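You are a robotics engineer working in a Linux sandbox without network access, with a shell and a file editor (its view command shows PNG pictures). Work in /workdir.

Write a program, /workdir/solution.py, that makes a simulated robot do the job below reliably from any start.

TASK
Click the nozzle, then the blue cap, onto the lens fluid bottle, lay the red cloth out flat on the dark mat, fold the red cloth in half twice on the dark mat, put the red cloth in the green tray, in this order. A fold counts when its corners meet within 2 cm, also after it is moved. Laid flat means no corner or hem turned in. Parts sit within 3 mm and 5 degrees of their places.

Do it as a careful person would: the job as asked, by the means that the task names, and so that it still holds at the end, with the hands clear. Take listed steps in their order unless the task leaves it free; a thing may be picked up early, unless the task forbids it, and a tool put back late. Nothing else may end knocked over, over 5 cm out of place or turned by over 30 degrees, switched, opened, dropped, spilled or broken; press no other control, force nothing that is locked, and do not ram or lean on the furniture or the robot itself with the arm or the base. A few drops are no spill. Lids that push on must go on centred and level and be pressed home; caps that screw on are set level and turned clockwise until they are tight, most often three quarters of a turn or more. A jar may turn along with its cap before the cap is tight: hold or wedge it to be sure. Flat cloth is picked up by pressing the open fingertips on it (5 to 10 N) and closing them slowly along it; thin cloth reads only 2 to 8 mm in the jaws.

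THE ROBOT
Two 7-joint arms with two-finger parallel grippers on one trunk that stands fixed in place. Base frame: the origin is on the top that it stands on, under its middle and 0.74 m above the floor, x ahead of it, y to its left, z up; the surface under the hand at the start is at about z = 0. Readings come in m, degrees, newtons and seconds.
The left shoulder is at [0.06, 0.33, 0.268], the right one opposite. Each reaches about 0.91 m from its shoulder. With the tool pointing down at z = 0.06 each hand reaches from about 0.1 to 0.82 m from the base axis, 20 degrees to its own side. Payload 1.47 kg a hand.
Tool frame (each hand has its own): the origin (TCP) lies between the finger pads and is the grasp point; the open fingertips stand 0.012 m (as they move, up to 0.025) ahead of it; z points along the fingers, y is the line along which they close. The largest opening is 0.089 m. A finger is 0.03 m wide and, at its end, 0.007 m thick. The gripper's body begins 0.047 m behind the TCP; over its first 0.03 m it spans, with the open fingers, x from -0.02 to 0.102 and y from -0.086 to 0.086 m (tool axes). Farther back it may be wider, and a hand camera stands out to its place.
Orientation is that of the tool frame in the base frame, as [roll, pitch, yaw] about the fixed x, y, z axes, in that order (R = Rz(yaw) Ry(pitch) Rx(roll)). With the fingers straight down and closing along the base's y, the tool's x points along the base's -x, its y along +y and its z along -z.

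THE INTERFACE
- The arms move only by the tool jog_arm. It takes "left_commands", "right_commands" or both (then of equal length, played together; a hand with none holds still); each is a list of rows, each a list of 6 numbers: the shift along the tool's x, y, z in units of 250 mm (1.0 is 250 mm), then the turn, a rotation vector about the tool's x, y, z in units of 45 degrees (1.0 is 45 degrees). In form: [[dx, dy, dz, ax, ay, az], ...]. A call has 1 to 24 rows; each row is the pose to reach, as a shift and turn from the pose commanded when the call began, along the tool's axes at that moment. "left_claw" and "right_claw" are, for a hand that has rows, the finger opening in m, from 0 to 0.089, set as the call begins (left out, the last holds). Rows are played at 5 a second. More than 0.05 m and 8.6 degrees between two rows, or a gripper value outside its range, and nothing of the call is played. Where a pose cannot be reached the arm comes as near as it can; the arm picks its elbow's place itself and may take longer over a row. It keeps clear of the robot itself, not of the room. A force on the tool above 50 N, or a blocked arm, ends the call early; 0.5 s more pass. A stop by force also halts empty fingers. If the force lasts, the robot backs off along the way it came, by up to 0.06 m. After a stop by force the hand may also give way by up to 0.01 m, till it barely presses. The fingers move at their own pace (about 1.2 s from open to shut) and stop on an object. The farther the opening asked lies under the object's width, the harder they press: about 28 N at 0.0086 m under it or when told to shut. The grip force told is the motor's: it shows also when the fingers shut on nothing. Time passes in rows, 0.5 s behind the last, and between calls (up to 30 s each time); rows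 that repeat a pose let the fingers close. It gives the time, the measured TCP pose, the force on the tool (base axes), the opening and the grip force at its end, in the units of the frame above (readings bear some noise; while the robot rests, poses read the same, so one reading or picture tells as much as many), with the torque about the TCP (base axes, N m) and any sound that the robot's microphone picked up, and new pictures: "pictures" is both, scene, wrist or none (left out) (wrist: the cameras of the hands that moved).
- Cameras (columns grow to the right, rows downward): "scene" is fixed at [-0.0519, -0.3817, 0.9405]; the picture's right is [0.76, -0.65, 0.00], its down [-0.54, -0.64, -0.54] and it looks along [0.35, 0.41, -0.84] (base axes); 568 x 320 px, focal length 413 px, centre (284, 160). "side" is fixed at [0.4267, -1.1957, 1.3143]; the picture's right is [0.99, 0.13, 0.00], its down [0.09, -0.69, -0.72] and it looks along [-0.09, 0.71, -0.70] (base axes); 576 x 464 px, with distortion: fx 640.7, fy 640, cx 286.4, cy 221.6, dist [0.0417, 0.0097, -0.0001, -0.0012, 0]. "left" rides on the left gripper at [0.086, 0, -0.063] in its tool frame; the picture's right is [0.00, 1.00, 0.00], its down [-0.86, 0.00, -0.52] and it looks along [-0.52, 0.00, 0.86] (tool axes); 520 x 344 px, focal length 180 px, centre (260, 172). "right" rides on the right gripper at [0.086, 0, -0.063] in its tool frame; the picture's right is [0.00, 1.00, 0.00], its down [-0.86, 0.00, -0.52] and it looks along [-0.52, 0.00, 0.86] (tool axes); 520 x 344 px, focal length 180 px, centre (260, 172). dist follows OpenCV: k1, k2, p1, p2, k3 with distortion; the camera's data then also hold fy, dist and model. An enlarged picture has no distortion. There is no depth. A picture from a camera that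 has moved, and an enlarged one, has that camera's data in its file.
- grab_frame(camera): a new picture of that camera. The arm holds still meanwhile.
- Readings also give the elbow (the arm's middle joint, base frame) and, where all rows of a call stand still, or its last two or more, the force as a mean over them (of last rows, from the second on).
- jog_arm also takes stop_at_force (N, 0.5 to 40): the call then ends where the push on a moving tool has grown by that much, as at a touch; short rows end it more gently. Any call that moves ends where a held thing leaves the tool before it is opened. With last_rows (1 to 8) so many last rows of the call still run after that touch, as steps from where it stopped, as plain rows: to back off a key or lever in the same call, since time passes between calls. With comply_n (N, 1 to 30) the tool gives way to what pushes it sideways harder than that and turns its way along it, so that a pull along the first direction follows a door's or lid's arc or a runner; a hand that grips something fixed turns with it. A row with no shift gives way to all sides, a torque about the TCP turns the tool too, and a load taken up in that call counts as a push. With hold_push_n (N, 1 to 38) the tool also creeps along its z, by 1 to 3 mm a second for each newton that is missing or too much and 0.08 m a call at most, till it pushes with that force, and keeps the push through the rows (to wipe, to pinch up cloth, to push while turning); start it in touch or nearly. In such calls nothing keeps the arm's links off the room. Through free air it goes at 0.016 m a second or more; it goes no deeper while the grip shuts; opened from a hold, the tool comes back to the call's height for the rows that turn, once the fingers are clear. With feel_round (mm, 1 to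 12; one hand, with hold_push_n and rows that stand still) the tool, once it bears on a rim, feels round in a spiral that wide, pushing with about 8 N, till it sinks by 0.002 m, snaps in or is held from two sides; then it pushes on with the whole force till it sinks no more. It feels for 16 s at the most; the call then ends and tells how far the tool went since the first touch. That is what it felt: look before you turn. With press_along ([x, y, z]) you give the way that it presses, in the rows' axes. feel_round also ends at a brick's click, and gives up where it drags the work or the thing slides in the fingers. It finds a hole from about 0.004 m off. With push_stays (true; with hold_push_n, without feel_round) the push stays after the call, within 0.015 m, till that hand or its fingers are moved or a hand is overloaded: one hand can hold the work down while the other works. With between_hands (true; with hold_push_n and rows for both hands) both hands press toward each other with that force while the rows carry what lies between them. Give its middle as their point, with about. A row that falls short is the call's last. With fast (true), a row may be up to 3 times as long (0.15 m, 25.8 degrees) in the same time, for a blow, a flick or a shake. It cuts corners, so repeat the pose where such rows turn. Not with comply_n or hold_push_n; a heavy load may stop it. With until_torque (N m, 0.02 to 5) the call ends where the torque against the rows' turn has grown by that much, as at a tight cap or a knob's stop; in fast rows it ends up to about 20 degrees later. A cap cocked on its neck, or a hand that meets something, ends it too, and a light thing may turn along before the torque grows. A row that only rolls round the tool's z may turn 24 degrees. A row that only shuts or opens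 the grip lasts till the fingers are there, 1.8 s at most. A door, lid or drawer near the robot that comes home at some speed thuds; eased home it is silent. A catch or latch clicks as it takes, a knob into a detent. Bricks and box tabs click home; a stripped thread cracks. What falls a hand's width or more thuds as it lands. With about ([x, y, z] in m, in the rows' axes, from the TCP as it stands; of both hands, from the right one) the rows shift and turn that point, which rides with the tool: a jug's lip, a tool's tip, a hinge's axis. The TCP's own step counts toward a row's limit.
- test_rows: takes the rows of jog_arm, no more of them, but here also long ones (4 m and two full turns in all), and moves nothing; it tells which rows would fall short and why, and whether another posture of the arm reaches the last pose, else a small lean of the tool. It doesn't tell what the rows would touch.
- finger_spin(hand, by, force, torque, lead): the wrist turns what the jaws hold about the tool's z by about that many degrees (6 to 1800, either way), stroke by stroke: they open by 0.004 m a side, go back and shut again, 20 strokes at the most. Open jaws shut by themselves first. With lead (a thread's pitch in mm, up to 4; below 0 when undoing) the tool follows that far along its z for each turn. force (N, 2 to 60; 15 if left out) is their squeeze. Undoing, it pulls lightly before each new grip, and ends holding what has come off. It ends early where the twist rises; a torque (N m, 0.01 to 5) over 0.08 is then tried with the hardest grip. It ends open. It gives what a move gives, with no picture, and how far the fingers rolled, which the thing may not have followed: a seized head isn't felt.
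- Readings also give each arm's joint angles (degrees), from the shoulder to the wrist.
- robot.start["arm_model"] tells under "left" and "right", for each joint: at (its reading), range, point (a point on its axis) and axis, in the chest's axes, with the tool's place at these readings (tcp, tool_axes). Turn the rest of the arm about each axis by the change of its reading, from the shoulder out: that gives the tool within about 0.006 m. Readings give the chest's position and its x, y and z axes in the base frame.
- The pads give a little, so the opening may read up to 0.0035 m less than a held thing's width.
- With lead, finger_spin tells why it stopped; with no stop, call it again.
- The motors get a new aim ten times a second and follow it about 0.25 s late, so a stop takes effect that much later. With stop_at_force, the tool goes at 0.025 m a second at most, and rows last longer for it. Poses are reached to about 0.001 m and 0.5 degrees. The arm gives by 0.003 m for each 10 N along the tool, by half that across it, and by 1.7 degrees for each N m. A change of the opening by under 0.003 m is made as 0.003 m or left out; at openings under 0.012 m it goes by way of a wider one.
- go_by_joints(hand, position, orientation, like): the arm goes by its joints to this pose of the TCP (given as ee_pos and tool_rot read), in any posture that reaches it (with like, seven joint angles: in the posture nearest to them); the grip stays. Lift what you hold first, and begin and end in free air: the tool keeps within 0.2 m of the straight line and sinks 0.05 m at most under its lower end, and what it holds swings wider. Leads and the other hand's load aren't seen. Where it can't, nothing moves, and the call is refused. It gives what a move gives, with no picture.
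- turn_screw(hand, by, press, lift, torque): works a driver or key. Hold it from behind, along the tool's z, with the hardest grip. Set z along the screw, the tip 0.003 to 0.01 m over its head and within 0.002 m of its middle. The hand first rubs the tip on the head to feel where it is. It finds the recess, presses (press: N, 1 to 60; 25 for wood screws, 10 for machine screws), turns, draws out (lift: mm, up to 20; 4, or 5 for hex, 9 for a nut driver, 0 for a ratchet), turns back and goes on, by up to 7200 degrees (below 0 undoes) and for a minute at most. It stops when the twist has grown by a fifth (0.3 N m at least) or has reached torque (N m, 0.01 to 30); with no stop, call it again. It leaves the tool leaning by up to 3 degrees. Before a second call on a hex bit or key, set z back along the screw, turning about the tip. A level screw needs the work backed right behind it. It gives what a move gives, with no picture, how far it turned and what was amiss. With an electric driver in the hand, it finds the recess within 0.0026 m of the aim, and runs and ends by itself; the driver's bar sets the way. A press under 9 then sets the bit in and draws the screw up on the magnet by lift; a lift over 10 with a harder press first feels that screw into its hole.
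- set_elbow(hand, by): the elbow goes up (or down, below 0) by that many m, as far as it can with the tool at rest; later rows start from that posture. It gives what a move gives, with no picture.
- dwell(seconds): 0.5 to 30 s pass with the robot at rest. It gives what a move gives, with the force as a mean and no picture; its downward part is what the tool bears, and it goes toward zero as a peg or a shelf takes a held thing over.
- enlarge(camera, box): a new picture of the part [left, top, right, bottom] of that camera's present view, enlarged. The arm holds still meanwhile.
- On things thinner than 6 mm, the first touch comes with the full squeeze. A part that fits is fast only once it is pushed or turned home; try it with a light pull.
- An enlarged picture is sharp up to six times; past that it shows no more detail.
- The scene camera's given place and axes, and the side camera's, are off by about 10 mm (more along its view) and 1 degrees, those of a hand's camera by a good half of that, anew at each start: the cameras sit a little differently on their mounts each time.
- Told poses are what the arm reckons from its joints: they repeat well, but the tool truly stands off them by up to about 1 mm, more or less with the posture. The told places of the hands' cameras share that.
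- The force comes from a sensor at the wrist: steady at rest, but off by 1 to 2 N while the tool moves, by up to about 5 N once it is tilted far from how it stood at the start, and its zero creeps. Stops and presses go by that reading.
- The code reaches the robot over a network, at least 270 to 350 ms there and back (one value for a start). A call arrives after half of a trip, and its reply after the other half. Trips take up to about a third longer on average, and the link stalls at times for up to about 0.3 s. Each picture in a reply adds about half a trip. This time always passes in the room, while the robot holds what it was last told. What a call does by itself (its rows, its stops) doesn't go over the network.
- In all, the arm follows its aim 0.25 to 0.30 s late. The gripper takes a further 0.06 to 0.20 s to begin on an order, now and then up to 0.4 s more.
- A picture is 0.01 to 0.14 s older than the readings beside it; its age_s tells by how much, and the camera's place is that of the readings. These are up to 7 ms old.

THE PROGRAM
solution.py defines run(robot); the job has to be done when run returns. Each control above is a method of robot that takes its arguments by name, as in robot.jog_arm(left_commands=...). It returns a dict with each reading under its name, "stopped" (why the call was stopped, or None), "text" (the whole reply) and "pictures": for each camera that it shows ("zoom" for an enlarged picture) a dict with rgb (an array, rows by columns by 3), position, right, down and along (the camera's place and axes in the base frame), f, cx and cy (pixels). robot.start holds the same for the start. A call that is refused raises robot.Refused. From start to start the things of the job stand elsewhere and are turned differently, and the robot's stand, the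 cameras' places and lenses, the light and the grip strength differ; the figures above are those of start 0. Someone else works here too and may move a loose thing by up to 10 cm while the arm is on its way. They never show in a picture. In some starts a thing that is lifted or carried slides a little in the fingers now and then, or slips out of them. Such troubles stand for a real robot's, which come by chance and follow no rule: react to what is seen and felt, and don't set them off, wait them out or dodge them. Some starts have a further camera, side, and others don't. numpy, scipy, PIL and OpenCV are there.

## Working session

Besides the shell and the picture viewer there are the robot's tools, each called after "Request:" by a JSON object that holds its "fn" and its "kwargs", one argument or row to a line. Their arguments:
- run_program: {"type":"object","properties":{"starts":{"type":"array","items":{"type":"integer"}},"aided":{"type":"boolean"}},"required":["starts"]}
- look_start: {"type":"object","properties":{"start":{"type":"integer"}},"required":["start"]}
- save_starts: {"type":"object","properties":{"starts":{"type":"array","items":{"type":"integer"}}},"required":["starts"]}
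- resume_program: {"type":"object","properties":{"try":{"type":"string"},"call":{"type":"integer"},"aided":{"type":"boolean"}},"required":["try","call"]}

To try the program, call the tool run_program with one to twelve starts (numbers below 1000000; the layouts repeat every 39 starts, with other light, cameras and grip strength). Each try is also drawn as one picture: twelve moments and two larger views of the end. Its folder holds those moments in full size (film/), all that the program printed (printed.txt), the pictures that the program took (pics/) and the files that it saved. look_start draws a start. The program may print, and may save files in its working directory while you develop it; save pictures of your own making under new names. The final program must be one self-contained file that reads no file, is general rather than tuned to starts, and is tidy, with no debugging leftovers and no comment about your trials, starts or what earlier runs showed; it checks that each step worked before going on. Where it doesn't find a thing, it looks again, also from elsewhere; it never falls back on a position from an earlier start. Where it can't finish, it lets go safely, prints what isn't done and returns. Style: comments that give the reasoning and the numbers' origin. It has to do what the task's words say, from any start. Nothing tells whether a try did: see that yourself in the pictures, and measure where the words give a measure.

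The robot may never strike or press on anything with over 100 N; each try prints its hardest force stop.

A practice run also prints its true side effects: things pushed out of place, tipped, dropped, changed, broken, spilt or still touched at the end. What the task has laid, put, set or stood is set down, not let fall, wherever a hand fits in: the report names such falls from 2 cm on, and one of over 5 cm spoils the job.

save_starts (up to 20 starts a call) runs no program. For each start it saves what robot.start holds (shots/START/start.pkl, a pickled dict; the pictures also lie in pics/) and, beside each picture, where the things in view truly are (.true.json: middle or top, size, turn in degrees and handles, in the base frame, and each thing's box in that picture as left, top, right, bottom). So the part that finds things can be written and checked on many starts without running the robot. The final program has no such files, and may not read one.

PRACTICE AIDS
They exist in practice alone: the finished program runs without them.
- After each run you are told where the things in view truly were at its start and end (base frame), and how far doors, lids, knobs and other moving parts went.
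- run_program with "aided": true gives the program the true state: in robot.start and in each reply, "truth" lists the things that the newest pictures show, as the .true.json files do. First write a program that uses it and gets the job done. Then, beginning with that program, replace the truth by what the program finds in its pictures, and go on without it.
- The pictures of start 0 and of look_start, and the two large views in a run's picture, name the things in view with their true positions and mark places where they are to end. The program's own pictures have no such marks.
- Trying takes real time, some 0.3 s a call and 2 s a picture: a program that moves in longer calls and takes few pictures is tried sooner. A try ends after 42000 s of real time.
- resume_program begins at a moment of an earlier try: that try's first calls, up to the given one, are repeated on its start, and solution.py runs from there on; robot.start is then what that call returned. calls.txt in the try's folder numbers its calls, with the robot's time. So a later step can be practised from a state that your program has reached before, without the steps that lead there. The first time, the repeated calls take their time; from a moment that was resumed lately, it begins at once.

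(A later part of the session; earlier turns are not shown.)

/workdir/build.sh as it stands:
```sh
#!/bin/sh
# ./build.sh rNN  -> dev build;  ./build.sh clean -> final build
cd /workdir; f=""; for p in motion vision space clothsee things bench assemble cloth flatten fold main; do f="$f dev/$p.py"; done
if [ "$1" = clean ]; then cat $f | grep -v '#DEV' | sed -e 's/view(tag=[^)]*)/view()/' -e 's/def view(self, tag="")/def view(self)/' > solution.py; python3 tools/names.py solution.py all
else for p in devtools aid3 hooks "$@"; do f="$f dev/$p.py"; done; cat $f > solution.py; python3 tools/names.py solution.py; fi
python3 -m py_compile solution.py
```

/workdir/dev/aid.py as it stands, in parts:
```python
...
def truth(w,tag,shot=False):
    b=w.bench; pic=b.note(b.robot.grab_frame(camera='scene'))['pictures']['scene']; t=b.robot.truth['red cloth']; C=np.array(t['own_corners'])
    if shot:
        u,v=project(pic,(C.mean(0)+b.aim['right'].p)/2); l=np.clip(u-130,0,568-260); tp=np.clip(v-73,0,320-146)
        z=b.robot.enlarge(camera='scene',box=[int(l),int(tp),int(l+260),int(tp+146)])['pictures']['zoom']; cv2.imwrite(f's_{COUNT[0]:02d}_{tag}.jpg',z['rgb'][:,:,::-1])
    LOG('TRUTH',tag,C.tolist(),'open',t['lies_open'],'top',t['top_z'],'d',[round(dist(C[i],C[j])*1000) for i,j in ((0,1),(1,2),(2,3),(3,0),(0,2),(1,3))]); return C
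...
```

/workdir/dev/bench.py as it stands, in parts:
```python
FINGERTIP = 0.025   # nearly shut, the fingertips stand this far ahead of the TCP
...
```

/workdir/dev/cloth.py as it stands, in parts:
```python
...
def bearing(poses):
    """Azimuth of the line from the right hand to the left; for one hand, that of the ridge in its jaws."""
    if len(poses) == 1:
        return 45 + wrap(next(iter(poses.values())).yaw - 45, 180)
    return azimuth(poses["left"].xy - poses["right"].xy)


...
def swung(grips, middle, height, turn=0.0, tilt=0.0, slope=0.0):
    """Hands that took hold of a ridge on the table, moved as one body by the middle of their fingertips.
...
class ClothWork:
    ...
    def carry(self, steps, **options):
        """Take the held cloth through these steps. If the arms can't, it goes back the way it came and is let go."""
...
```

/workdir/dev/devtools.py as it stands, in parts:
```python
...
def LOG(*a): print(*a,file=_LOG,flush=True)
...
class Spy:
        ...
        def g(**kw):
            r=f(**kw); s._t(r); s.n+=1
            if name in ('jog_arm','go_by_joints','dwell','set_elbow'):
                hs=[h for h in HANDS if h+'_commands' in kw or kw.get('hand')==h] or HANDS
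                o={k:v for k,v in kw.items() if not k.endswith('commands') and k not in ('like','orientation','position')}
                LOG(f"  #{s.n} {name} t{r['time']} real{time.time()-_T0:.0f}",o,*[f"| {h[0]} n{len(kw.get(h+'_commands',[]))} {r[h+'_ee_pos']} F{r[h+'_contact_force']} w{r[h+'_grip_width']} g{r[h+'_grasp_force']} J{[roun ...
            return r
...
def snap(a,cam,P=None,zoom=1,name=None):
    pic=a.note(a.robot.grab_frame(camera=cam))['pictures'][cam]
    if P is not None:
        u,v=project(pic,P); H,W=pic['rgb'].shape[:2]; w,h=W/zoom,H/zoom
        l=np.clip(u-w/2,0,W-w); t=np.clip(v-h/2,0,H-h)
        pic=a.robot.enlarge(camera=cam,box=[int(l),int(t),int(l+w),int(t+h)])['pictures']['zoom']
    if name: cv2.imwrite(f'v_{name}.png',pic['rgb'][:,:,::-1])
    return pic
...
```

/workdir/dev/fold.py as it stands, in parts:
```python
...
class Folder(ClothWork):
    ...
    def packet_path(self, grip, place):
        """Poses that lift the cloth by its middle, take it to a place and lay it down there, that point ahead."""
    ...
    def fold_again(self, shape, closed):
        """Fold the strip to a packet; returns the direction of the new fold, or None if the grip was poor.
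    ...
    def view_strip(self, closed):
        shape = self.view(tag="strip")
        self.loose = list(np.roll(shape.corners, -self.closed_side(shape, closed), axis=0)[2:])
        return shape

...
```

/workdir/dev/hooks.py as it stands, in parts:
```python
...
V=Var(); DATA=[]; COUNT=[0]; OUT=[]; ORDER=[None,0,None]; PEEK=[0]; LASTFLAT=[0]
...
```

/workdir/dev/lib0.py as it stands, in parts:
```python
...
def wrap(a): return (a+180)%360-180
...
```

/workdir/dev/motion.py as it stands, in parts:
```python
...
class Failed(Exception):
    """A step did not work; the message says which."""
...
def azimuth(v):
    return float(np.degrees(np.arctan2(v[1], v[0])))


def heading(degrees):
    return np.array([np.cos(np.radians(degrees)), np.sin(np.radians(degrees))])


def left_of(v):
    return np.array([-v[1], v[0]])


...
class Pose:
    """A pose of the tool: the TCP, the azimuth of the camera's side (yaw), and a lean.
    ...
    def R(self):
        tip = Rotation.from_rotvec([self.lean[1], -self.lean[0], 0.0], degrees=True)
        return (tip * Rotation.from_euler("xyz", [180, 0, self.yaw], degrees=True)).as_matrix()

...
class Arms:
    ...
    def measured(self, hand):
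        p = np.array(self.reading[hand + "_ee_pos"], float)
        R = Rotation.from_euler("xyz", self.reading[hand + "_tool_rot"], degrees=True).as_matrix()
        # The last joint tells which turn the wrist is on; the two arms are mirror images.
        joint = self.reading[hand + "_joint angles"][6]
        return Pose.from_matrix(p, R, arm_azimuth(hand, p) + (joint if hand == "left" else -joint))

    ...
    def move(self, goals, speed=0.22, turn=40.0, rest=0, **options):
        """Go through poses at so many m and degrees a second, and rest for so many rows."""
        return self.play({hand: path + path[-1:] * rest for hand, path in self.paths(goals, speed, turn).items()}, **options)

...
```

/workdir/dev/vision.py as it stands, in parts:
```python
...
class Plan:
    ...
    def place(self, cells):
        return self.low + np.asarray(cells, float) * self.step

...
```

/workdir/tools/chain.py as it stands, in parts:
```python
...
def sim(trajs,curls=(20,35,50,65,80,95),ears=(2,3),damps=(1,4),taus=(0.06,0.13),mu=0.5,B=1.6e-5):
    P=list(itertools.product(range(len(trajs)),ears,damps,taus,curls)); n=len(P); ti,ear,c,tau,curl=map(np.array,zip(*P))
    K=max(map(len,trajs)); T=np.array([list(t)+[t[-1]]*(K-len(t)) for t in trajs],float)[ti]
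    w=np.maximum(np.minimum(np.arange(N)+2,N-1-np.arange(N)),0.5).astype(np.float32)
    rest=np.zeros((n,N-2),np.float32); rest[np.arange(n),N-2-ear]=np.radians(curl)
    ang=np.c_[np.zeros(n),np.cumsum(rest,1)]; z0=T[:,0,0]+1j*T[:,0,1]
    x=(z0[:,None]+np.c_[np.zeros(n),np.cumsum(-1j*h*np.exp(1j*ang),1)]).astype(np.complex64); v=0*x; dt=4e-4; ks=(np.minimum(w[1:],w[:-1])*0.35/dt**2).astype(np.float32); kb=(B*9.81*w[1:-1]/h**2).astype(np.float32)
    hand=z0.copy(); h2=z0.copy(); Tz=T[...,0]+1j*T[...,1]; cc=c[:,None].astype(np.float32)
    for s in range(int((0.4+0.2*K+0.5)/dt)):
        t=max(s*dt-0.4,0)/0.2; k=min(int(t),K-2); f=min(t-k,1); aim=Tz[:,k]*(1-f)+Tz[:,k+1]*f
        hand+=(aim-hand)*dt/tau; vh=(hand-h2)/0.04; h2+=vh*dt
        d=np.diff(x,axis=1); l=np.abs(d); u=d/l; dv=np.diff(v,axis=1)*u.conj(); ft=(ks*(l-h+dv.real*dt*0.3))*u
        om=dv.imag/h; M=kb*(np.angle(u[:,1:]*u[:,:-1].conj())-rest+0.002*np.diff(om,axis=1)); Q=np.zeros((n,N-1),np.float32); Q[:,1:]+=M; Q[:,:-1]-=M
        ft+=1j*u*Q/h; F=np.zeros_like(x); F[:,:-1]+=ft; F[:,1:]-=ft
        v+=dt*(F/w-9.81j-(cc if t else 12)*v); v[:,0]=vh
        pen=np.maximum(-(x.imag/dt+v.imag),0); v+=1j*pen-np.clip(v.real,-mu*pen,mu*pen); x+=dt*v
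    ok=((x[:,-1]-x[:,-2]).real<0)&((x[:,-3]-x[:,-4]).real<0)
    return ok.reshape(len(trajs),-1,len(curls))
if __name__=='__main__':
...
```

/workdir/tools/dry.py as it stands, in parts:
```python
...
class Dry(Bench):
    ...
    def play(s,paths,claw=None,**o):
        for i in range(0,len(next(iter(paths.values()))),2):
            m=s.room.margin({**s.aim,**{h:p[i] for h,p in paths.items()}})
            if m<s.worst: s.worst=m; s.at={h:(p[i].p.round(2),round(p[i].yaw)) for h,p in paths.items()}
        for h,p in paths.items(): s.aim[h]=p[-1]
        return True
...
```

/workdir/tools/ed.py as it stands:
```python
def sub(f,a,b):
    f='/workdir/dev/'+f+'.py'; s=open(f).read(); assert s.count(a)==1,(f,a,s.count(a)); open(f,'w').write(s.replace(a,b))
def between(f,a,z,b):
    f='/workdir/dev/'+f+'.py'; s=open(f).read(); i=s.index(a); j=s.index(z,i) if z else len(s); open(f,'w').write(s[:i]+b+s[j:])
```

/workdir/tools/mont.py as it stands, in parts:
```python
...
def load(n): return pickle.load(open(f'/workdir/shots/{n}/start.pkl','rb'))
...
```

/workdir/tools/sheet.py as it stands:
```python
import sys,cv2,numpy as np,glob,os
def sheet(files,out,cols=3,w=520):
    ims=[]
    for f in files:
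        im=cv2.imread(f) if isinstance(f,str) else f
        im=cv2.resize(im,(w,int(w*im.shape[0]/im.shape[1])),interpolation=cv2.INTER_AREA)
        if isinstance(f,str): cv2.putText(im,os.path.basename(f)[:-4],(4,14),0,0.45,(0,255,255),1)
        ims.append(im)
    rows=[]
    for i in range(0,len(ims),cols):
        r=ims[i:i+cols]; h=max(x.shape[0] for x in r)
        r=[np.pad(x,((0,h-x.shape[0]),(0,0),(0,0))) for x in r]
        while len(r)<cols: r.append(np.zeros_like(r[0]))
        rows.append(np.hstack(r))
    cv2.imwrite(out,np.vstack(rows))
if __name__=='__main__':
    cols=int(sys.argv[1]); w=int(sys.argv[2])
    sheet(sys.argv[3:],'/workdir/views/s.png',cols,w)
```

View /workdir/views/s.png

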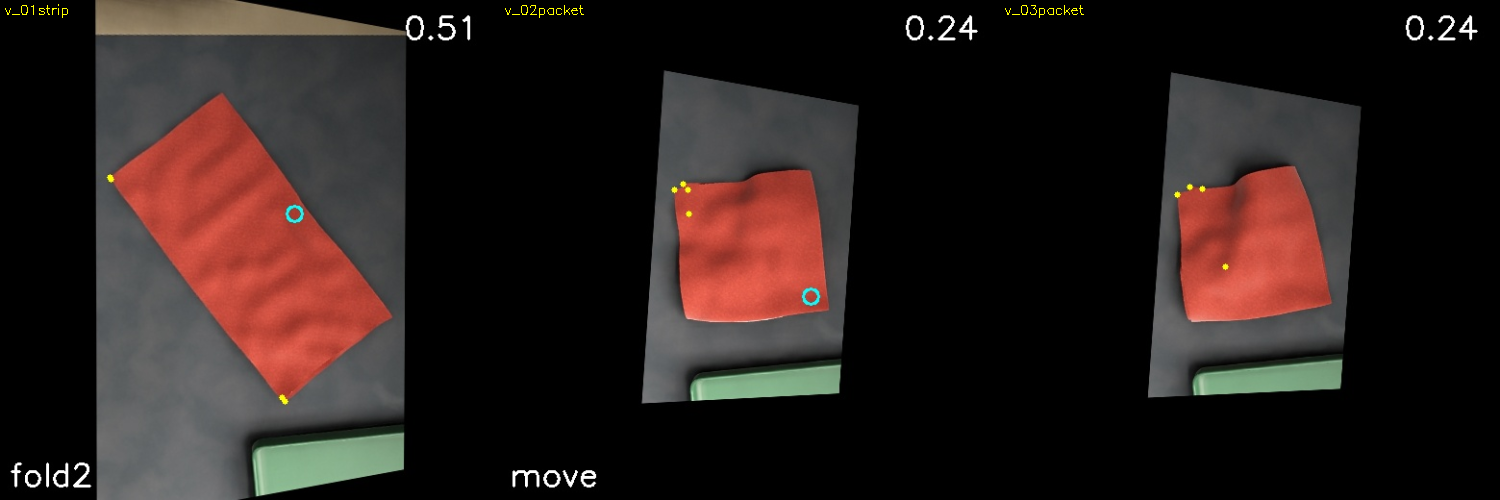

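```bash
cd /workdir; cat > dev/r43.py <<'EOF'
RESUME='082_start5'
def experiment(fo,closed,s):
    b=fo.bench; shape=fo.view_strip(closed); e=heading(azimuth(closed)-90); V.now.update(s)
    ORDER[2]=sorted(range(4),key=lambda k:((shape.C[k,:2]-shape.middle)@e<0,shape.C[k,2]))
    def lay_packet(grip,place):
        hang,lay,_=fo.packet_path(grip,place); fo.carry(hang,speed=0.1,turn=25,rest=3)
        way=heading(place.course); turn,end=wrap(place.course+90-bearing(grip)),place.middle+way*0.088; o=end-way*0.28
        P=lambda x,z,u=0,dt=0: swung(grip,o+way*x+left_of(way)*u,z,turn+dt,0,40)['left']
        def st(tag,grab=True):
            if grab: b.robot.grab_frame(camera='scene')
            C=np.array(b.robot.truth['red cloth']['own_corners'])[ORDER[0]]; f=lambda v:' '.join('%4.0f'%(1000*x) for x in v); a=b.measured('left'); tip=a.p+FINGERTIP*a.R[:,2]
            LOG('ST %-8s hand %s | way %s | u %s | z %s'%(tag,f([(tip[:2]-o)@way,tip[2]]),f((C[:,:2]-tip[:2])@way),f((C[:,:2]-tip[:2])@left_of(way)),f(C[:,2])))
        for name,path in s['T']:
            b.move({'left':[P(path[0][0]/2+0.04,0.23),P(*path[0])]},speed=0.15,rest=6,pictures='scene'); st('hung',False)
            if name[0]=='s': b.move({'left':[P(*p) for p in path[1:]]},speed=0.12,pictures='scene')
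            else: b.play({'left':[P(*p) for p in path[1:]]},pictures='scene',**(dict(fast=True) if name[0]=='f' else {}))
            st(name,False)
        raise Failed('done')
    fo.lay_packet=lay_packet
    try: fo.fold_again(shape,closed)
    except Failed: pass
EOF
cat > queue.txt <<'EOF'
T=[('fstep%d'%k,[(0,.23)]+[(.1,.23)]*(k+1)) for k in range(4)]+[('nrun',[(0,.23),(.048,.23),(.096,.23),(.144,.23)]),('n0h',[(0,.205),(.043,.18),(.08,.147),(.125,.13)]),('n0g',[(0,.2),(.048,.19),(.088,.162),(.125,.13),(.17,.125)]),('f1',[(0,.2),(.08,.16),(.16,.13)]),('f2',[(0,.2),(.14,.15),(.18,.13)]),('n5h',[(.048,.205),(0,.205),(.043,.18),(.08,.147),(.125,.13)])]
EOF
./build.sh r43 res2
```

```text
(no output)
```

Request:
{"fn": "resume_program", "kwargs": {
  "try": "082_start5",
  "call": 246,
  "aided": true
}}

```text
start 5: the program ran to its end; ended at 582 s after 34 calls; force stops 0; side effects: wrap cloth is still touched; picture: runs/085_start5/film.png
truly, at the start (base frame, m): lens fluid bottle middle [0.129, 0.038, 0.037], turned -63.0 degrees; white dropper nozzle middle [0.327, -0.136, 0.014], turned 64.0 degrees; blue dropper cap middle [0.128, -0.04, 0.01], turned -149.0 degrees; red cloth middle [0.27, -0.279, 0.014], its own corners [[0.184, -0.219, 0.001], [0.226, -0.3, 0.001], [0.275, -0.408, 0.001], [0.384, -0.327, 0.001]], 28% lying open; dark mat top [0.405, 0.18, 0.0], turned 90.0 degrees; cloth tray top [0.523, -0.09, 0.004], turned -84.0 degrees; green tray middle [0.523, -0.09, 0.011], turned -84.0 degrees
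truly, at the end (base frame, m): lens fluid bottle middle [0.129, 0.038, 0.037], turned -63.0 degrees; white dropper nozzle middle [0.327, -0.136, 0.014], turned 64.0 degrees; blue dropper cap middle [0.128, -0.04, 0.01], turned -149.0 degrees; red cloth middle [0.405, 0.196, 0.046], its own corners [[0.341, 0.231, 0.001], [0.367, 0.208, 0.001], [0.362, 0.241, 0.001], [0.358, 0.242, 0.003]], 14% lying open; dark mat top [0.405, 0.18, 0.0], turned 90.0 degrees; cloth tray top [0.523, -0.09, 0.004], turned -84.0 degrees; green tray middle [0.523, -0.09, 0.011], turned -84.0 degrees; folded green t-shirt middle [0.305, 0.551, 0.03], turned -89.0 degrees; folded orange t-shirt middle [0.311, 0.557, 0.01], turned -91.0 degrees; small yellow t-shirt middle [0.588, 0.57, 0.035], its own corners (two of the hem, then the upper outer ends) [[0.491, 0.549, 0.002], [0.581, 0.535, 0.001], [0.66, 0.5, 0.001], [0.554, 0.668, 0.001]], the middle of its top edge [0.686, 0.609, 0.008], 23% lying open
T=[('fstep%d'%k,[(0,.23)]+[(.1,.23)]*(k+1)) for k in range(4)]+[('nrun',[(0,.23),(.048,.23),(.096,.23),(.144,.23)]),('n0h',[(0,.205),(.043,.18),(.08,.147),(.125,.13)]),('n0g',[(0,.2),(.048,.19),(.088,.162),(.125,.13),(.17,.125)]),('f1',[(0,.2),(.08,.16),(.16,.13)]),('f2',[(0,.2),(.14,.15),(.18,.13)]),('n5h',[(.048,.205),(0,.205),(.043,.18),(.08,.147),(.125,.13)])]
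t582
```

```bash
cd /workdir; grep -E '^(ST |STAGE|PINCH|EXC)' runs/085_start5/log.txt | cut -c1-170; grep "^  #" runs/085_start5/log.txt | tail -20 | cut -c1-80
```

```text
PINCH [('left', 0.0028, 28.2)]
ST hung     hand    1  230 | way   15   27  -19   -5 | u  -13  -22  -31  -14 | z   43   49   50   43
ST fstep0   hand  101  231 | way   81  104   60   64 | u  -11  -17  -25  -12 | z   64   83   63   55
ST hung     hand    0  230 | way   21   35  -13    1 | u  -13  -23  -29  -11 | z   43   50   48   43
ST fstep1   hand  101  230 | way   39   48   -1   22 | u  -20  -32  -30  -15 | z   46   52   48   43
ST hung     hand    0  230 | way   15   30  -20   -5 | u  -13  -23  -30  -11 | z   43   48   49   43
ST fstep2   hand  100  229 | way  -43  -31  -75  -67 | u   -9  -20  -33   -7 | z   47   49   63   58
ST hung     hand    0  230 | way   14   30  -20   -6 | u  -13  -23  -30  -11 | z   42   48   49   43
ST fstep3   hand  100  230 | way   10   43  -15   -8 | u  -15  -22  -31  -17 | z   42   51   48   42
ST hung     hand    0  230 | way   18   32  -16   -3 | u  -13  -23  -30  -11 | z   43   49   48   43
ST nrun     hand  144  231 | way   19   35  -11   -0 | u  -15  -25  -32  -13 | z   44   50   49   44
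ST hung     hand    0  205 | way   11   29  -23   -8 | u  -13  -23  -30  -11 | z   18   24   24   18
ST n0h      hand  125  130 | way  -85  -61  -98  -90 | u   -9  -25  -27   -9 | z    1    1    1    1
ST hung     hand   -0  201 | way    9   26  -20   -8 | u  -14  -23  -31  -11 | z   13   19   20   14
ST n0g      hand  170  126 | way  -89  -69  -99  -93 | u  -13  -26  -33  -15 | z    1    1    1    1
ST hung     hand    0  200 | way    7   24  -22  -10 | u  -14  -23  -31  -11 | z   12   18   20   14
ST f1       hand  160  130 | way  -40  -21  -51  -44 | u   -5  -24  -25   -6 | z    1    1    1    1
ST hung     hand   -0  200 | way    6   23  -21  -10 | u  -13  -23  -31  -10 | z   12   18   20   15
ST f2       hand  180  130 | way  -36  -10  -42  -39 | u  -16  -32  -39  -19 | z    1    1    1    3
ST hung     hand   48  205 | way    4   19  -22  -11 | u  -13  -22  -31  -10 | z   17   23   25   20
ST n5h      hand  125  131 | way  -69  -42  -77  -73 | u   -9  -28  -31  -11 | z    1    1    1    3
  #15 jog_arm t535.1 real110 {'pictures': 'scene'} | l n12 [0.3185, 0.2751, 0.24
  #16 jog_arm t536.2 real116 {'pictures': 'scene', 'fast': True} | l n1 [0.3892,
  #17 jog_arm t539.2 real134 {'pictures': 'scene'} | l n10 [0.3184, 0.2755, 0.24
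  #18 jog_arm t540.5 real141 {'pictures': 'scene', 'fast': True} | l n2 [0.3893,
  #19 jog_arm t543.5 real157 {'pictures': 'scene'} | l n10 [0.3182, 0.2751, 0.24
  #20 jog_arm t545.0 real166 {'pictures': 'scene', 'fast': True} | l n3 [0.3891,
  #21 jog_arm t548.0 real182 {'pictures': 'scene'} | l n10 [0.3181, 0.2753, 0.24
  #22 jog_arm t549.7 real191 {'pictures': 'scene', 'fast': True} | l n4 [0.3888,
  #23 jog_arm t552.7 real206 {'pictures': 'scene'} | l n10 [0.3184, 0.2752, 0.24
  #24 jog_arm t555.0 real219 {'pictures': 'scene'} | l n3 [0.4199, 0.1734, 0.249
  #25 jog_arm t558.4 real237 {'pictures': 'scene'} | l n12 [0.3181, 0.2752, 0.22
  #26 jog_arm t559.9 real246 {'pictures': 'scene'} | l n3 [0.4059, 0.1871, 0.149
  #27 jog_arm t563.5 real263 {'pictures': 'scene'} | l n13 [0.318, 0.2761, 0.220
  #28 jog_arm t565.2 real273 {'pictures': 'scene'} | l n4 [0.4378, 0.1551, 0.144
  #29 jog_arm t568.9 real293 {'pictures': 'scene'} | l n14 [0.3183, 0.2756, 0.21
  #30 jog_arm t570.3 real301 {'pictures': 'scene', 'fast': True} | l n2 [0.4303,
  #31 jog_arm t574.0 real322 {'pictures': 'scene'} | l n14 [0.318, 0.2759, 0.219
  #32 jog_arm t575.5 real331 {'pictures': 'scene', 'fast': True} | l n2 [0.4451,
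  #33 jog_arm t579.8 real355 {'pictures': 'scene'} | l n13 [0.3519, 0.2417, 0.22
  #34 jog_arm t581.5 real365 {'pictures': 'scene'} | l n4 [0.4059, 0.187, 0.1497
```

```bash
cd /workdir && grep -n "^def \|^class " dev/vision.py dev/things.py; sed -n '/^def camera_over/,/^$/p;/^def camera_at/,/^$/p' dev/vision.py dev/things.py; grep -ln "side_view\|def aim_cam\|def look_at" dev/r*.py; grep -n -A12 "def cam" dev/r3[0-6].py dev/r2[3-9].py | head -40
```

```text
dev/vision.py:6:class Picture:
dev/vision.py:62:def at_height(xy, z):
dev/vision.py:67:class Plan:
dev/vision.py:88:def camera_over(hand, xy, height, yaw, lean=15.0):
dev/vision.py:99:class Rectangle:
dev/vision.py:123:def warmth(rgb):
dev/vision.py:128:def greenness(rgb):
dev/vision.py:132:def redness(rgb):
dev/vision.py:136:def disc(radius):
dev/vision.py:140:def blobs(mask):
dev/vision.py:147:def outline(mask):
dev/vision.py:152:def find_mat(pictures):
dev/vision.py:173:def mat_edge_pixels(picture, mat, reach):
dev/vision.py:199:def calibrate(views, mat):
dev/things.py:6:def tilted(tilt, toward):
dev/things.py:10:class Part:
dev/things.py:96:def blueness(rgb):
dev/things.py:100:def spot_part(picture, part, mat):
dev/things.py:130:def spot_tray(picture, mat):
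def camera_over(hand, xy, height, yaw, lean=15.0):
    """The pose that puts the hand's camera over xy.
```

```bash
cd /workdir && cat > /tmp/e.py <<'EOF'
exec(open('/workdir/tools/ed.py').read())
sub('r43','''        for name,path in s['T']:''','''        b.move({'right':Pose((0.27,0.0),0.10,-10,(15,45))})
        def pic(name,x): snap(b,'right',np.append(o+way*x-left_of(way)*0.02,0.035),5,name=name) if s.get('pics') else None
        for k,(name,path) in enumerate(s['T']):''')
sub('r43','''st('hung',False)\n''','''st('hung',False)
            if k==0: pic('p00hung',path[0][0])\n''')
sub('r43','''            st(name,False)\n''','''            st(name,False); x=path[-1][0]; pic('p%02da'%k+name,x-0.07)
            b.move({'left':[P(x+0.06,0.125)]},speed=0.12,pictures='scene'); st('  drag',False); pic('p%02db'%k+name,x-0.02)\n''')
EOF
python3 /tmp/e.py; cat > queue.txt <<'EOF'
pics=1,T=[('n0h',[(0,.205),(.043,.18),(.08,.147),(.125,.13)]),('nlow',[(0,.192),(.035,.16),(.075,.135),(.12,.13)]),('nback',[(.07,.205),(.035,.205),(0,.19),(.025,.15),(.07,.135),(.118,.13)]),('side',[(0,.195,.06),(0,.178,.06),(0.01,.165,0.02),(.03,.155,-0.02),(.07,.145,-.03),(.12,.13)])]
EOF
./build.sh r43 res2
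```

```text
(no output)
```

Request:
{"fn": "resume_program", "kwargs": {
  "try": "082_start5",
  "call": 246,
  "aided": true
}}

```text
start 5: the program ran to its end; ended at 576 s after 45 calls; force stops 0; side effects: wrap cloth is still touched; picture: runs/086_start5/film.png
truly, at the start (base frame, m): lens fluid bottle middle [0.129, 0.038, 0.037], turned -63.0 degrees; white dropper nozzle middle [0.327, -0.136, 0.014], turned 64.0 degrees; blue dropper cap middle [0.128, -0.04, 0.01], turned -149.0 degrees; red cloth middle [0.27, -0.279, 0.014], its own corners [[0.184, -0.219, 0.001], [0.226, -0.3, 0.001], [0.275, -0.408, 0.001], [0.384, -0.327, 0.001]], 28% lying open; dark mat top [0.405, 0.18, 0.0], turned 90.0 degrees; cloth tray top [0.523, -0.09, 0.004], turned -84.0 degrees; green tray middle [0.523, -0.09, 0.011], turned -84.0 degrees
truly, at the end (base frame, m): lens fluid bottle middle [0.129, 0.038, 0.037], turned -63.0 degrees; white dropper nozzle middle [0.327, -0.136, 0.014], turned 64.0 degrees; blue dropper cap middle [0.128, -0.04, 0.01], turned -149.0 degrees; red cloth middle [0.433, 0.169, 0.042], its own corners [[0.355, 0.211, 0.001], [0.426, 0.164, 0.001], [0.406, 0.223, 0.001], [0.375, 0.228, 0.001]], 17% lying open; dark mat top [0.405, 0.18, 0.0], turned 90.0 degrees; cloth tray top [0.523, -0.09, 0.004], turned -84.0 degrees; green tray middle [0.523, -0.09, 0.011], turned -84.0 degrees; folded green t-shirt middle [0.305, 0.551, 0.03], turned -89.0 degrees
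pics=1,T=[('n0h',[(0,.205),(.043,.18),(.08,.147),(.125,.13)]),('nlow',[(0,.192),(.035,.16),(.075,.135),(.12,.13)]),('nback',[(.07,.205),(.035,.205),(0,.19),(.025,.15),(.07,.135),(.118,.13)]),('side',[(0,.195,.06),(0,.178,.06),(0.01,.165,0.02),(.03,.155,-0.02),(.07,.145,-.03),(.12,.13)])]
t575
```

```bash
cd /workdir; grep -E '^(ST |STAGE|PINCH|EXC)' runs/086_start5/log.txt | cut -c1-170; python3 tools/sheet.py 3 520 runs/086_start5/v_p*.png
```

```text
PINCH [('left', 0.0037, 9.3)]
ST hung     hand    1  205 | way   12   32  -15   -9 | u  -10  -18  -30  -11 | z   16   23   22   16
ST n0h      hand  125  131 | way  -87  -59  -96  -95 | u   -9  -26  -29   -9 | z    1    1    1    2
ST   drag   hand  185  125 | way  -91  -64  -99  -98 | u  -12  -28  -33  -14 | z    1    1    1    2
ST hung     hand    1  192 | way    5   25  -18   -9 | u  -10  -18  -30  -10 | z    2    9    9    3
ST nlow     hand  121  129 | way  -69  -43  -96  -96 | u    6  -25  -31  -15 | z    1    1    1    1
ST   drag   hand  181  124 | way  -80  -56 -108 -107 | u    5  -26  -33  -16 | z    1    1    1    1
ST hung     hand   71  205 | way   -3   19  -21  -15 | u   -5  -18  -31  -11 | z   22   24   23   17
ST nback    hand  119  130 | way  -74   -5  -86  -81 | u    1  -14  -27    2 | z    1    1    1    1
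ST   drag   hand  179  125 | way  -92  -27 -101  -99 | u   -8  -15  -37   -7 | z    1    1    1    1
ST hung     hand    1  195 | way    2   36  -14    1 | u   -7  -17  -30  -10 | z    9   29   13    6
ST side     hand  121  129 | way  -75  -11  -98  -98 | u    3  -21  -44  -17 | z    1    1    1    1
ST   drag   hand  181  125 | way  -81  -26 -109 -107 | u    9  -18  -35   -9 | z    1    1    1    1
```

View /workdir/views/s.png

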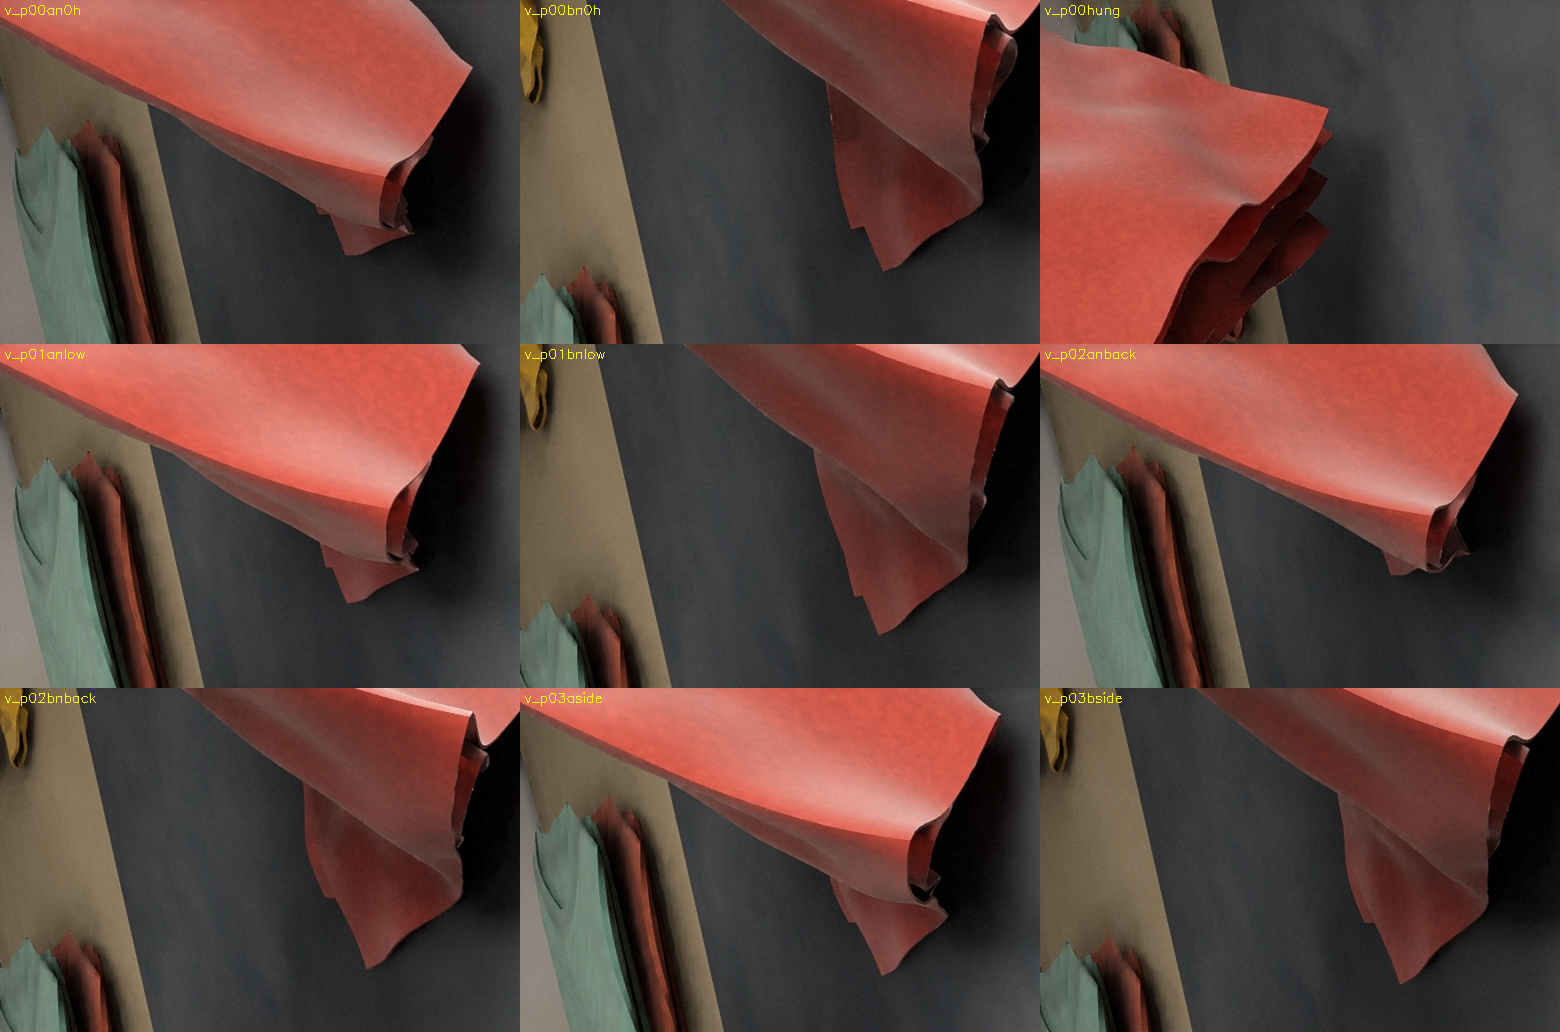

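```bash
cd /workdir; python3 - <<'EOF'
import glob,json,collections,numpy as np
c=collections.Counter()
for s in range(39):
    T={}
    for f in glob.glob(f'/workdir/shots/{s}/pics/*.true.json'):
        T.update({q['name']:q for q in json.load(open(f))['things']})
    q=T['dark mat']; M=np.array(q.get('top',q.get('centre'))); g=T.get('folded green t-shirt')
    c[str((np.array(g['centre'])-M).round(3))+str(g.get('size')) if g else None]+=1
print(c)
EOF
ls runs/083_start9/film | head -20
```

```text
Counter({None: 39})
00_0s.png
01_28s.png
02_73s.png
03_103s.png
04_135s.png
05_189s.png
06_237s.png
07_307s.png
08_369s.png
09_406s.png
10_457s.png
11_481s.png
```

View /workdir/start0/pics/000_side.png

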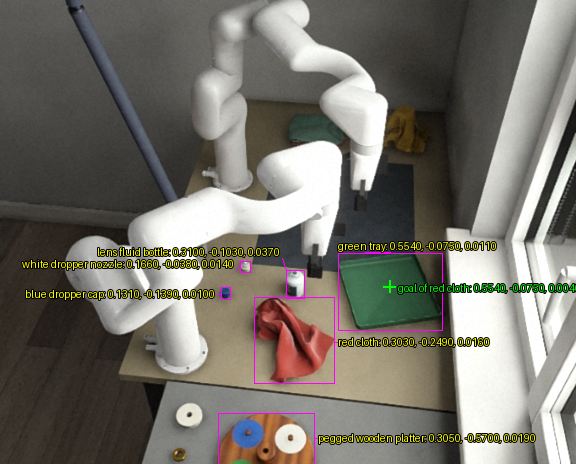

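```bash
cd /workdir && cat > /tmp/e.py <<'EOF'
exec(open('/workdir/tools/ed.py').read())
sub('r43','''        b.move({'right':Pose((0.27,0.0),0.10,-10,(15,45))})''','''        if s.get('pics'): b.move({'right':Pose((0.27,0.0),0.10,-10,(15,45))})''')
sub('r43','P(x+0.06,0.125)','P(x+0.05,0.12)')
EOF
python3 /tmp/e.py; cat > queue.txt <<'EOF'
T=[('s1',[(0,.19),(.08,.182),(.16,.167),(.2,.155)]),('n1',[(0,.195),(.047,.188),(.094,.18),(.141,.17),(.188,.155)]),('s45',[(0,.19,0,-45),(.08,.178,0,-45),(.15,.155,0,-45)]),('s2',[(0,.19),(.06,.18),(.13,.155)]),('s+45',[(0,.19,0,45),(.08,.178,0,45),(.15,.155,0,45)]),('snow',[(0,.2),(.012,.185),(.082,.16)])]
EOF
./build.sh r43 res2
```

```text
(no output)
```

Request:
{"fn": "resume_program", "kwargs": {
  "try": "082_start5",
  "call": 246,
  "aided": true
}}

```text
start 5: the program ran to its end; ended at 584 s after 32 calls; force stops 0; side effects: wrap cloth is still touched; picture: runs/087_start5/film.png
truly, at the start (base frame, m): lens fluid bottle middle [0.129, 0.038, 0.037], turned -63.0 degrees; white dropper nozzle middle [0.327, -0.136, 0.014], turned 64.0 degrees; blue dropper cap middle [0.128, -0.04, 0.01], turned -149.0 degrees; red cloth middle [0.27, -0.279, 0.014], its own corners [[0.184, -0.219, 0.001], [0.226, -0.3, 0.001], [0.275, -0.408, 0.001], [0.384, -0.327, 0.001]], 28% lying open; dark mat top [0.405, 0.18, 0.0], turned 90.0 degrees; cloth tray top [0.523, -0.09, 0.004], turned -84.0 degrees; green tray middle [0.523, -0.09, 0.011], turned -84.0 degrees
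truly, at the end (base frame, m): lens fluid bottle middle [0.129, 0.038, 0.037], turned -63.0 degrees; white dropper nozzle middle [0.327, -0.136, 0.014], turned 64.0 degrees; blue dropper cap middle [0.128, -0.04, 0.01], turned -149.0 degrees; red cloth middle [0.407, 0.198, 0.038], its own corners [[0.336, 0.244, 0.001], [0.399, 0.197, 0.001], [0.355, 0.249, 0.001], [0.35, 0.25, 0.002]], 16% lying open; dark mat top [0.405, 0.18, 0.0], turned 90.0 degrees; cloth tray top [0.523, -0.09, 0.004], turned -84.0 degrees; green tray middle [0.523, -0.09, 0.011], turned -84.0 degrees; folded green t-shirt middle [0.305, 0.551, 0.03], turned -89.0 degrees; folded orange t-shirt middle [0.311, 0.557, 0.01], turned -91.0 degrees; small yellow t-shirt middle [0.588, 0.57, 0.035], its own corners (two of the hem, then the upper outer ends) [[0.491, 0.549, 0.002], [0.581, 0.535, 0.001], [0.66, 0.5, 0.001], [0.554, 0.668, 0.001]], the middle of its top edge [0.686, 0.609, 0.008], 23% lying open
T=[('s1',[(0,.19),(.08,.182),(.16,.167),(.2,.155)]),('n1',[(0,.195),(.047,.188),(.094,.18),(.141,.17),(.188,.155)]),('s45',[(0,.19,0,-45),(.08,.178,0,-45),(.15,.155,0,-45)]),('s2',[(0,.19),(.06,.18),(.13,.155)]),('s+45',[(0,.19,0,45),(.08,.178,0,45),(.15,.155,0,45)]),('snow',[(0,.2),(.012,.185),(.082,.16)])]
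t584
```

```bash
cd /workdir; grep -E '^(ST |STAGE|PINCH|EXC)' runs/087_start5/log.txt | cut -c1-170
```

```text
PINCH [('left', 0.0028, 27.5)]
ST hung     hand   -1  190 | way   10   27  -19  -11 | u  -16  -24  -27  -15 | z    3    9    8    3
ST s1       hand  199  156 | way  -46   14  -55  -53 | u  -17  -21  -27  -15 | z    1    1    1    2
ST   drag   hand  250  121 | way  -97  -35 -103 -102 | u  -17  -18  -26  -15 | z    1    1    1    1
ST hung     hand   -1  195 | way    6   34  -18  -12 | u  -17  -22  -27  -14 | z    7   34   13    9
ST n1       hand  186  157 | way  -38   26  -47  -43 | u  -15  -17  -26  -14 | z    1    1    1    2
ST   drag   hand  237  122 | way  -88  -25  -97  -93 | u  -16  -19  -26  -15 | z    1    1    1    2
ST hung     hand    1  193 | way   -4   11  -31  -16 | u  -13  -38   -4    3 | z    5   32   11    8
ST s45      hand  150  155 | way  -46    5  -59  -50 | u   15  -29   14   19 | z    1    1    1    1
ST   drag   hand  201  120 | way  -96  -26 -106  -99 | u    7  -17    1    8 | z    1    1    1    1
ST hung     hand    1  190 | way    3   35  -18  -12 | u  -12  -20  -23   -9 | z    2   29    7    4
ST s2       hand  131  155 | way  -50   15  -59  -53 | u   -8  -14  -24  -10 | z    1    1    1    1
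ST   drag   hand  181  120 | way  -98  -34 -107 -102 | u   -9  -15  -23  -10 | z    1    1    1    2
ST hung     hand    1  190 | way   10   38    2   -3 | u   -4   15  -28  -14 | z    2   29    7    4
ST s+45     hand  151  155 | way  -35   22  -31  -36 | u  -29    6  -51  -36 | z    1    1    1    1
ST   drag   hand  201  120 | way  -85  -14  -86  -87 | u  -27  -13  -49  -32 | z    1    1    1    3
ST hung     hand    1  200 | way    5   34  -17  -10 | u   -7  -18  -23   -9 | z   12   39   17   14
ST snow     hand   83  160 | way  -39   30  -47  -42 | u   -8  -12  -26  -11 | z    1    1    1    1
ST   drag   hand  133  120 | way  -88  -20  -97  -92 | u   -8  -14  -26  -11 | z    1    1    1    2
```

```bash
cd /workdir && sed -i 's/    return ok.reshape(len(trajs),-1,len(curls))/    sim.x=x.reshape(len(trajs),-1,N)\n    return ok.reshape(len(trajs),-1,len(curls))/; s/L=0.195/L=0.189/' tools/chain.py && cat > /tmp/c4.py <<'EOF'
import sys; sys.path.insert(0,'/workdir/tools'); from chain import *
T=[('n0h -88',[(0,.205),(.043,.18),(.08,.147),(.125,.13)]),('n0g -91',[(0,.2),(.048,.19),(.088,.162),(.125,.13),(.17,.125)]),('f1 -42',[(0,.2),(.08,.16),(.16,.13)]),('f2 -37',[(0,.2),(.14,.15),(.18,.13)]),('n5h -71',[(.048,.205),(0,.205),(.043,.18),(.08,.147),(.125,.13)]),('nlow -82',[(0,.192),(.035,.16),(.075,.135),(.12,.13)]),('nback -78',[(.07,.205),(.035,.205),(0,.19),(.025,.15),(.07,.135),(.118,.13)]),('s2 -51',[(0,.19),(.02,.187),(.04,.183),(.06,.18),(.08,.173),(.1,.166),(.115,.16),(.13,.155)])]
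print([k for k,_ in T])
for mu in (0.3,0.5,0.8):
  for B in (0.4e-5,1.6e-5):
    sim([t for _,t in T],curls=(0,),ears=(1,),damps=(2.5,),taus=(0.06,),mu=mu,B=B)
    print(mu,B,((sim.x[:,0,-1]-sim.x[:,0,0]).real*1000).round())
    for ear in (1,3):
        ok=sim([t for _,t in T],curls=range(20,111,10),ears=(ear,),damps=(2.5,),taus=(0.06,),mu=mu,B=B); print('   ear',ear,10+10*ok.sum((1,2)))
EOF
time python3 /tmp/c4.py
```

```text
['n0h -88', 'n0g -91', 'f1 -42', 'f2 -37', 'n5h -71', 'nlow -82', 'nback -78', 's2 -51']
0.3 4e-06 [-75. -72. -29.  -6. -64. -69. -64. -49.]
   ear 1 [110 100 110 110 100 110 110  60]
   ear 3 [ 70  90  70 110 100  50  50  60]
0.3 1.6e-05 [-82. -80. -61. -61. -77. -68. -64. -58.]
   ear 1 [110 110 110 110 110 110 110 100]
   ear 3 [50 60 60 90 70 60 50 30]
0.5 4e-06 [-81. -77. -34. -19. -71. -73. -72. -51.]
   ear 1 [100 100 110 110 110 110 110  80]
   ear 3 [ 80 100 110 110 110  70  60  70]
0.5 1.6e-05 [-86. -84. -44. -38. -82. -75. -70. -60.]
   ear 1 [110 110 110 110 110 110 110 100]
   ear 3 [ 60  60  80 100  70  70  70  40]
0.8 4e-06 [-85. -83. -44. -31. -77. -77. -80. -54.]
   ear 1 [110 100 110 110 110 110 110  90]
   ear 3 [ 90 100 110 110 110  90  90  70]
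0.8 1.6e-05 [-89. -88. -53. -49. -88. -83. -78. -62.]
   ear 1 [110 110 110 110 110 110 110 110]
   ear 3 [ 70  70 100 110  80  90  90  50]
real	0m8.085s
user	0m8.160s
sys	0m0.012s
```

```bash
cd /workdir && cat > /tmp/e.py <<'EOF'
exec(open('/workdir/tools/ed.py').read())
between('r43',"        for k,(name,path) in","        raise Failed('done')",'''        for start,*segs in s['T']:
            b.move({'left':[P(start[0]/2+0.06,0.23),P(*start)]},speed=0.15,rest=5,pictures='scene'); st('hung',False)
            for mode,*path in segs:
                if mode in 'nf': b.play({'left':[P(*p) for p in path]},pictures='scene',**(dict(fast=True) if mode=='f' else {}))
                else: b.move({'left':[P(*p) for p in path]},speed=0.12 if mode=='s' else 0.012,pictures='scene')
                st('  '+mode,False)
''')
EOF
python3 /tmp/e.py; python3 - <<'EOF'
H=('n',(.043,.18),(.08,.147),(.125,.13))
T=[((0,.205),H,('c',(.18,.13)),('s',(.165,.15),(.21,.15)),('s',(.2,.163),(.25,.163)),('s',(.31,.11))),
   ((0,.205),H,('s',(.1,.168),(.15,.168)),('s',(.19,.155),(.24,.11))),
   ((0,.205),H,('s',(.19,.08)),('f',(.21,.14),(.29,.07)))]
open('/workdir/queue.txt','w').write('T=%r\n'%T)
EOF
./build.sh r43 res2
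```

```text
(no output)
```

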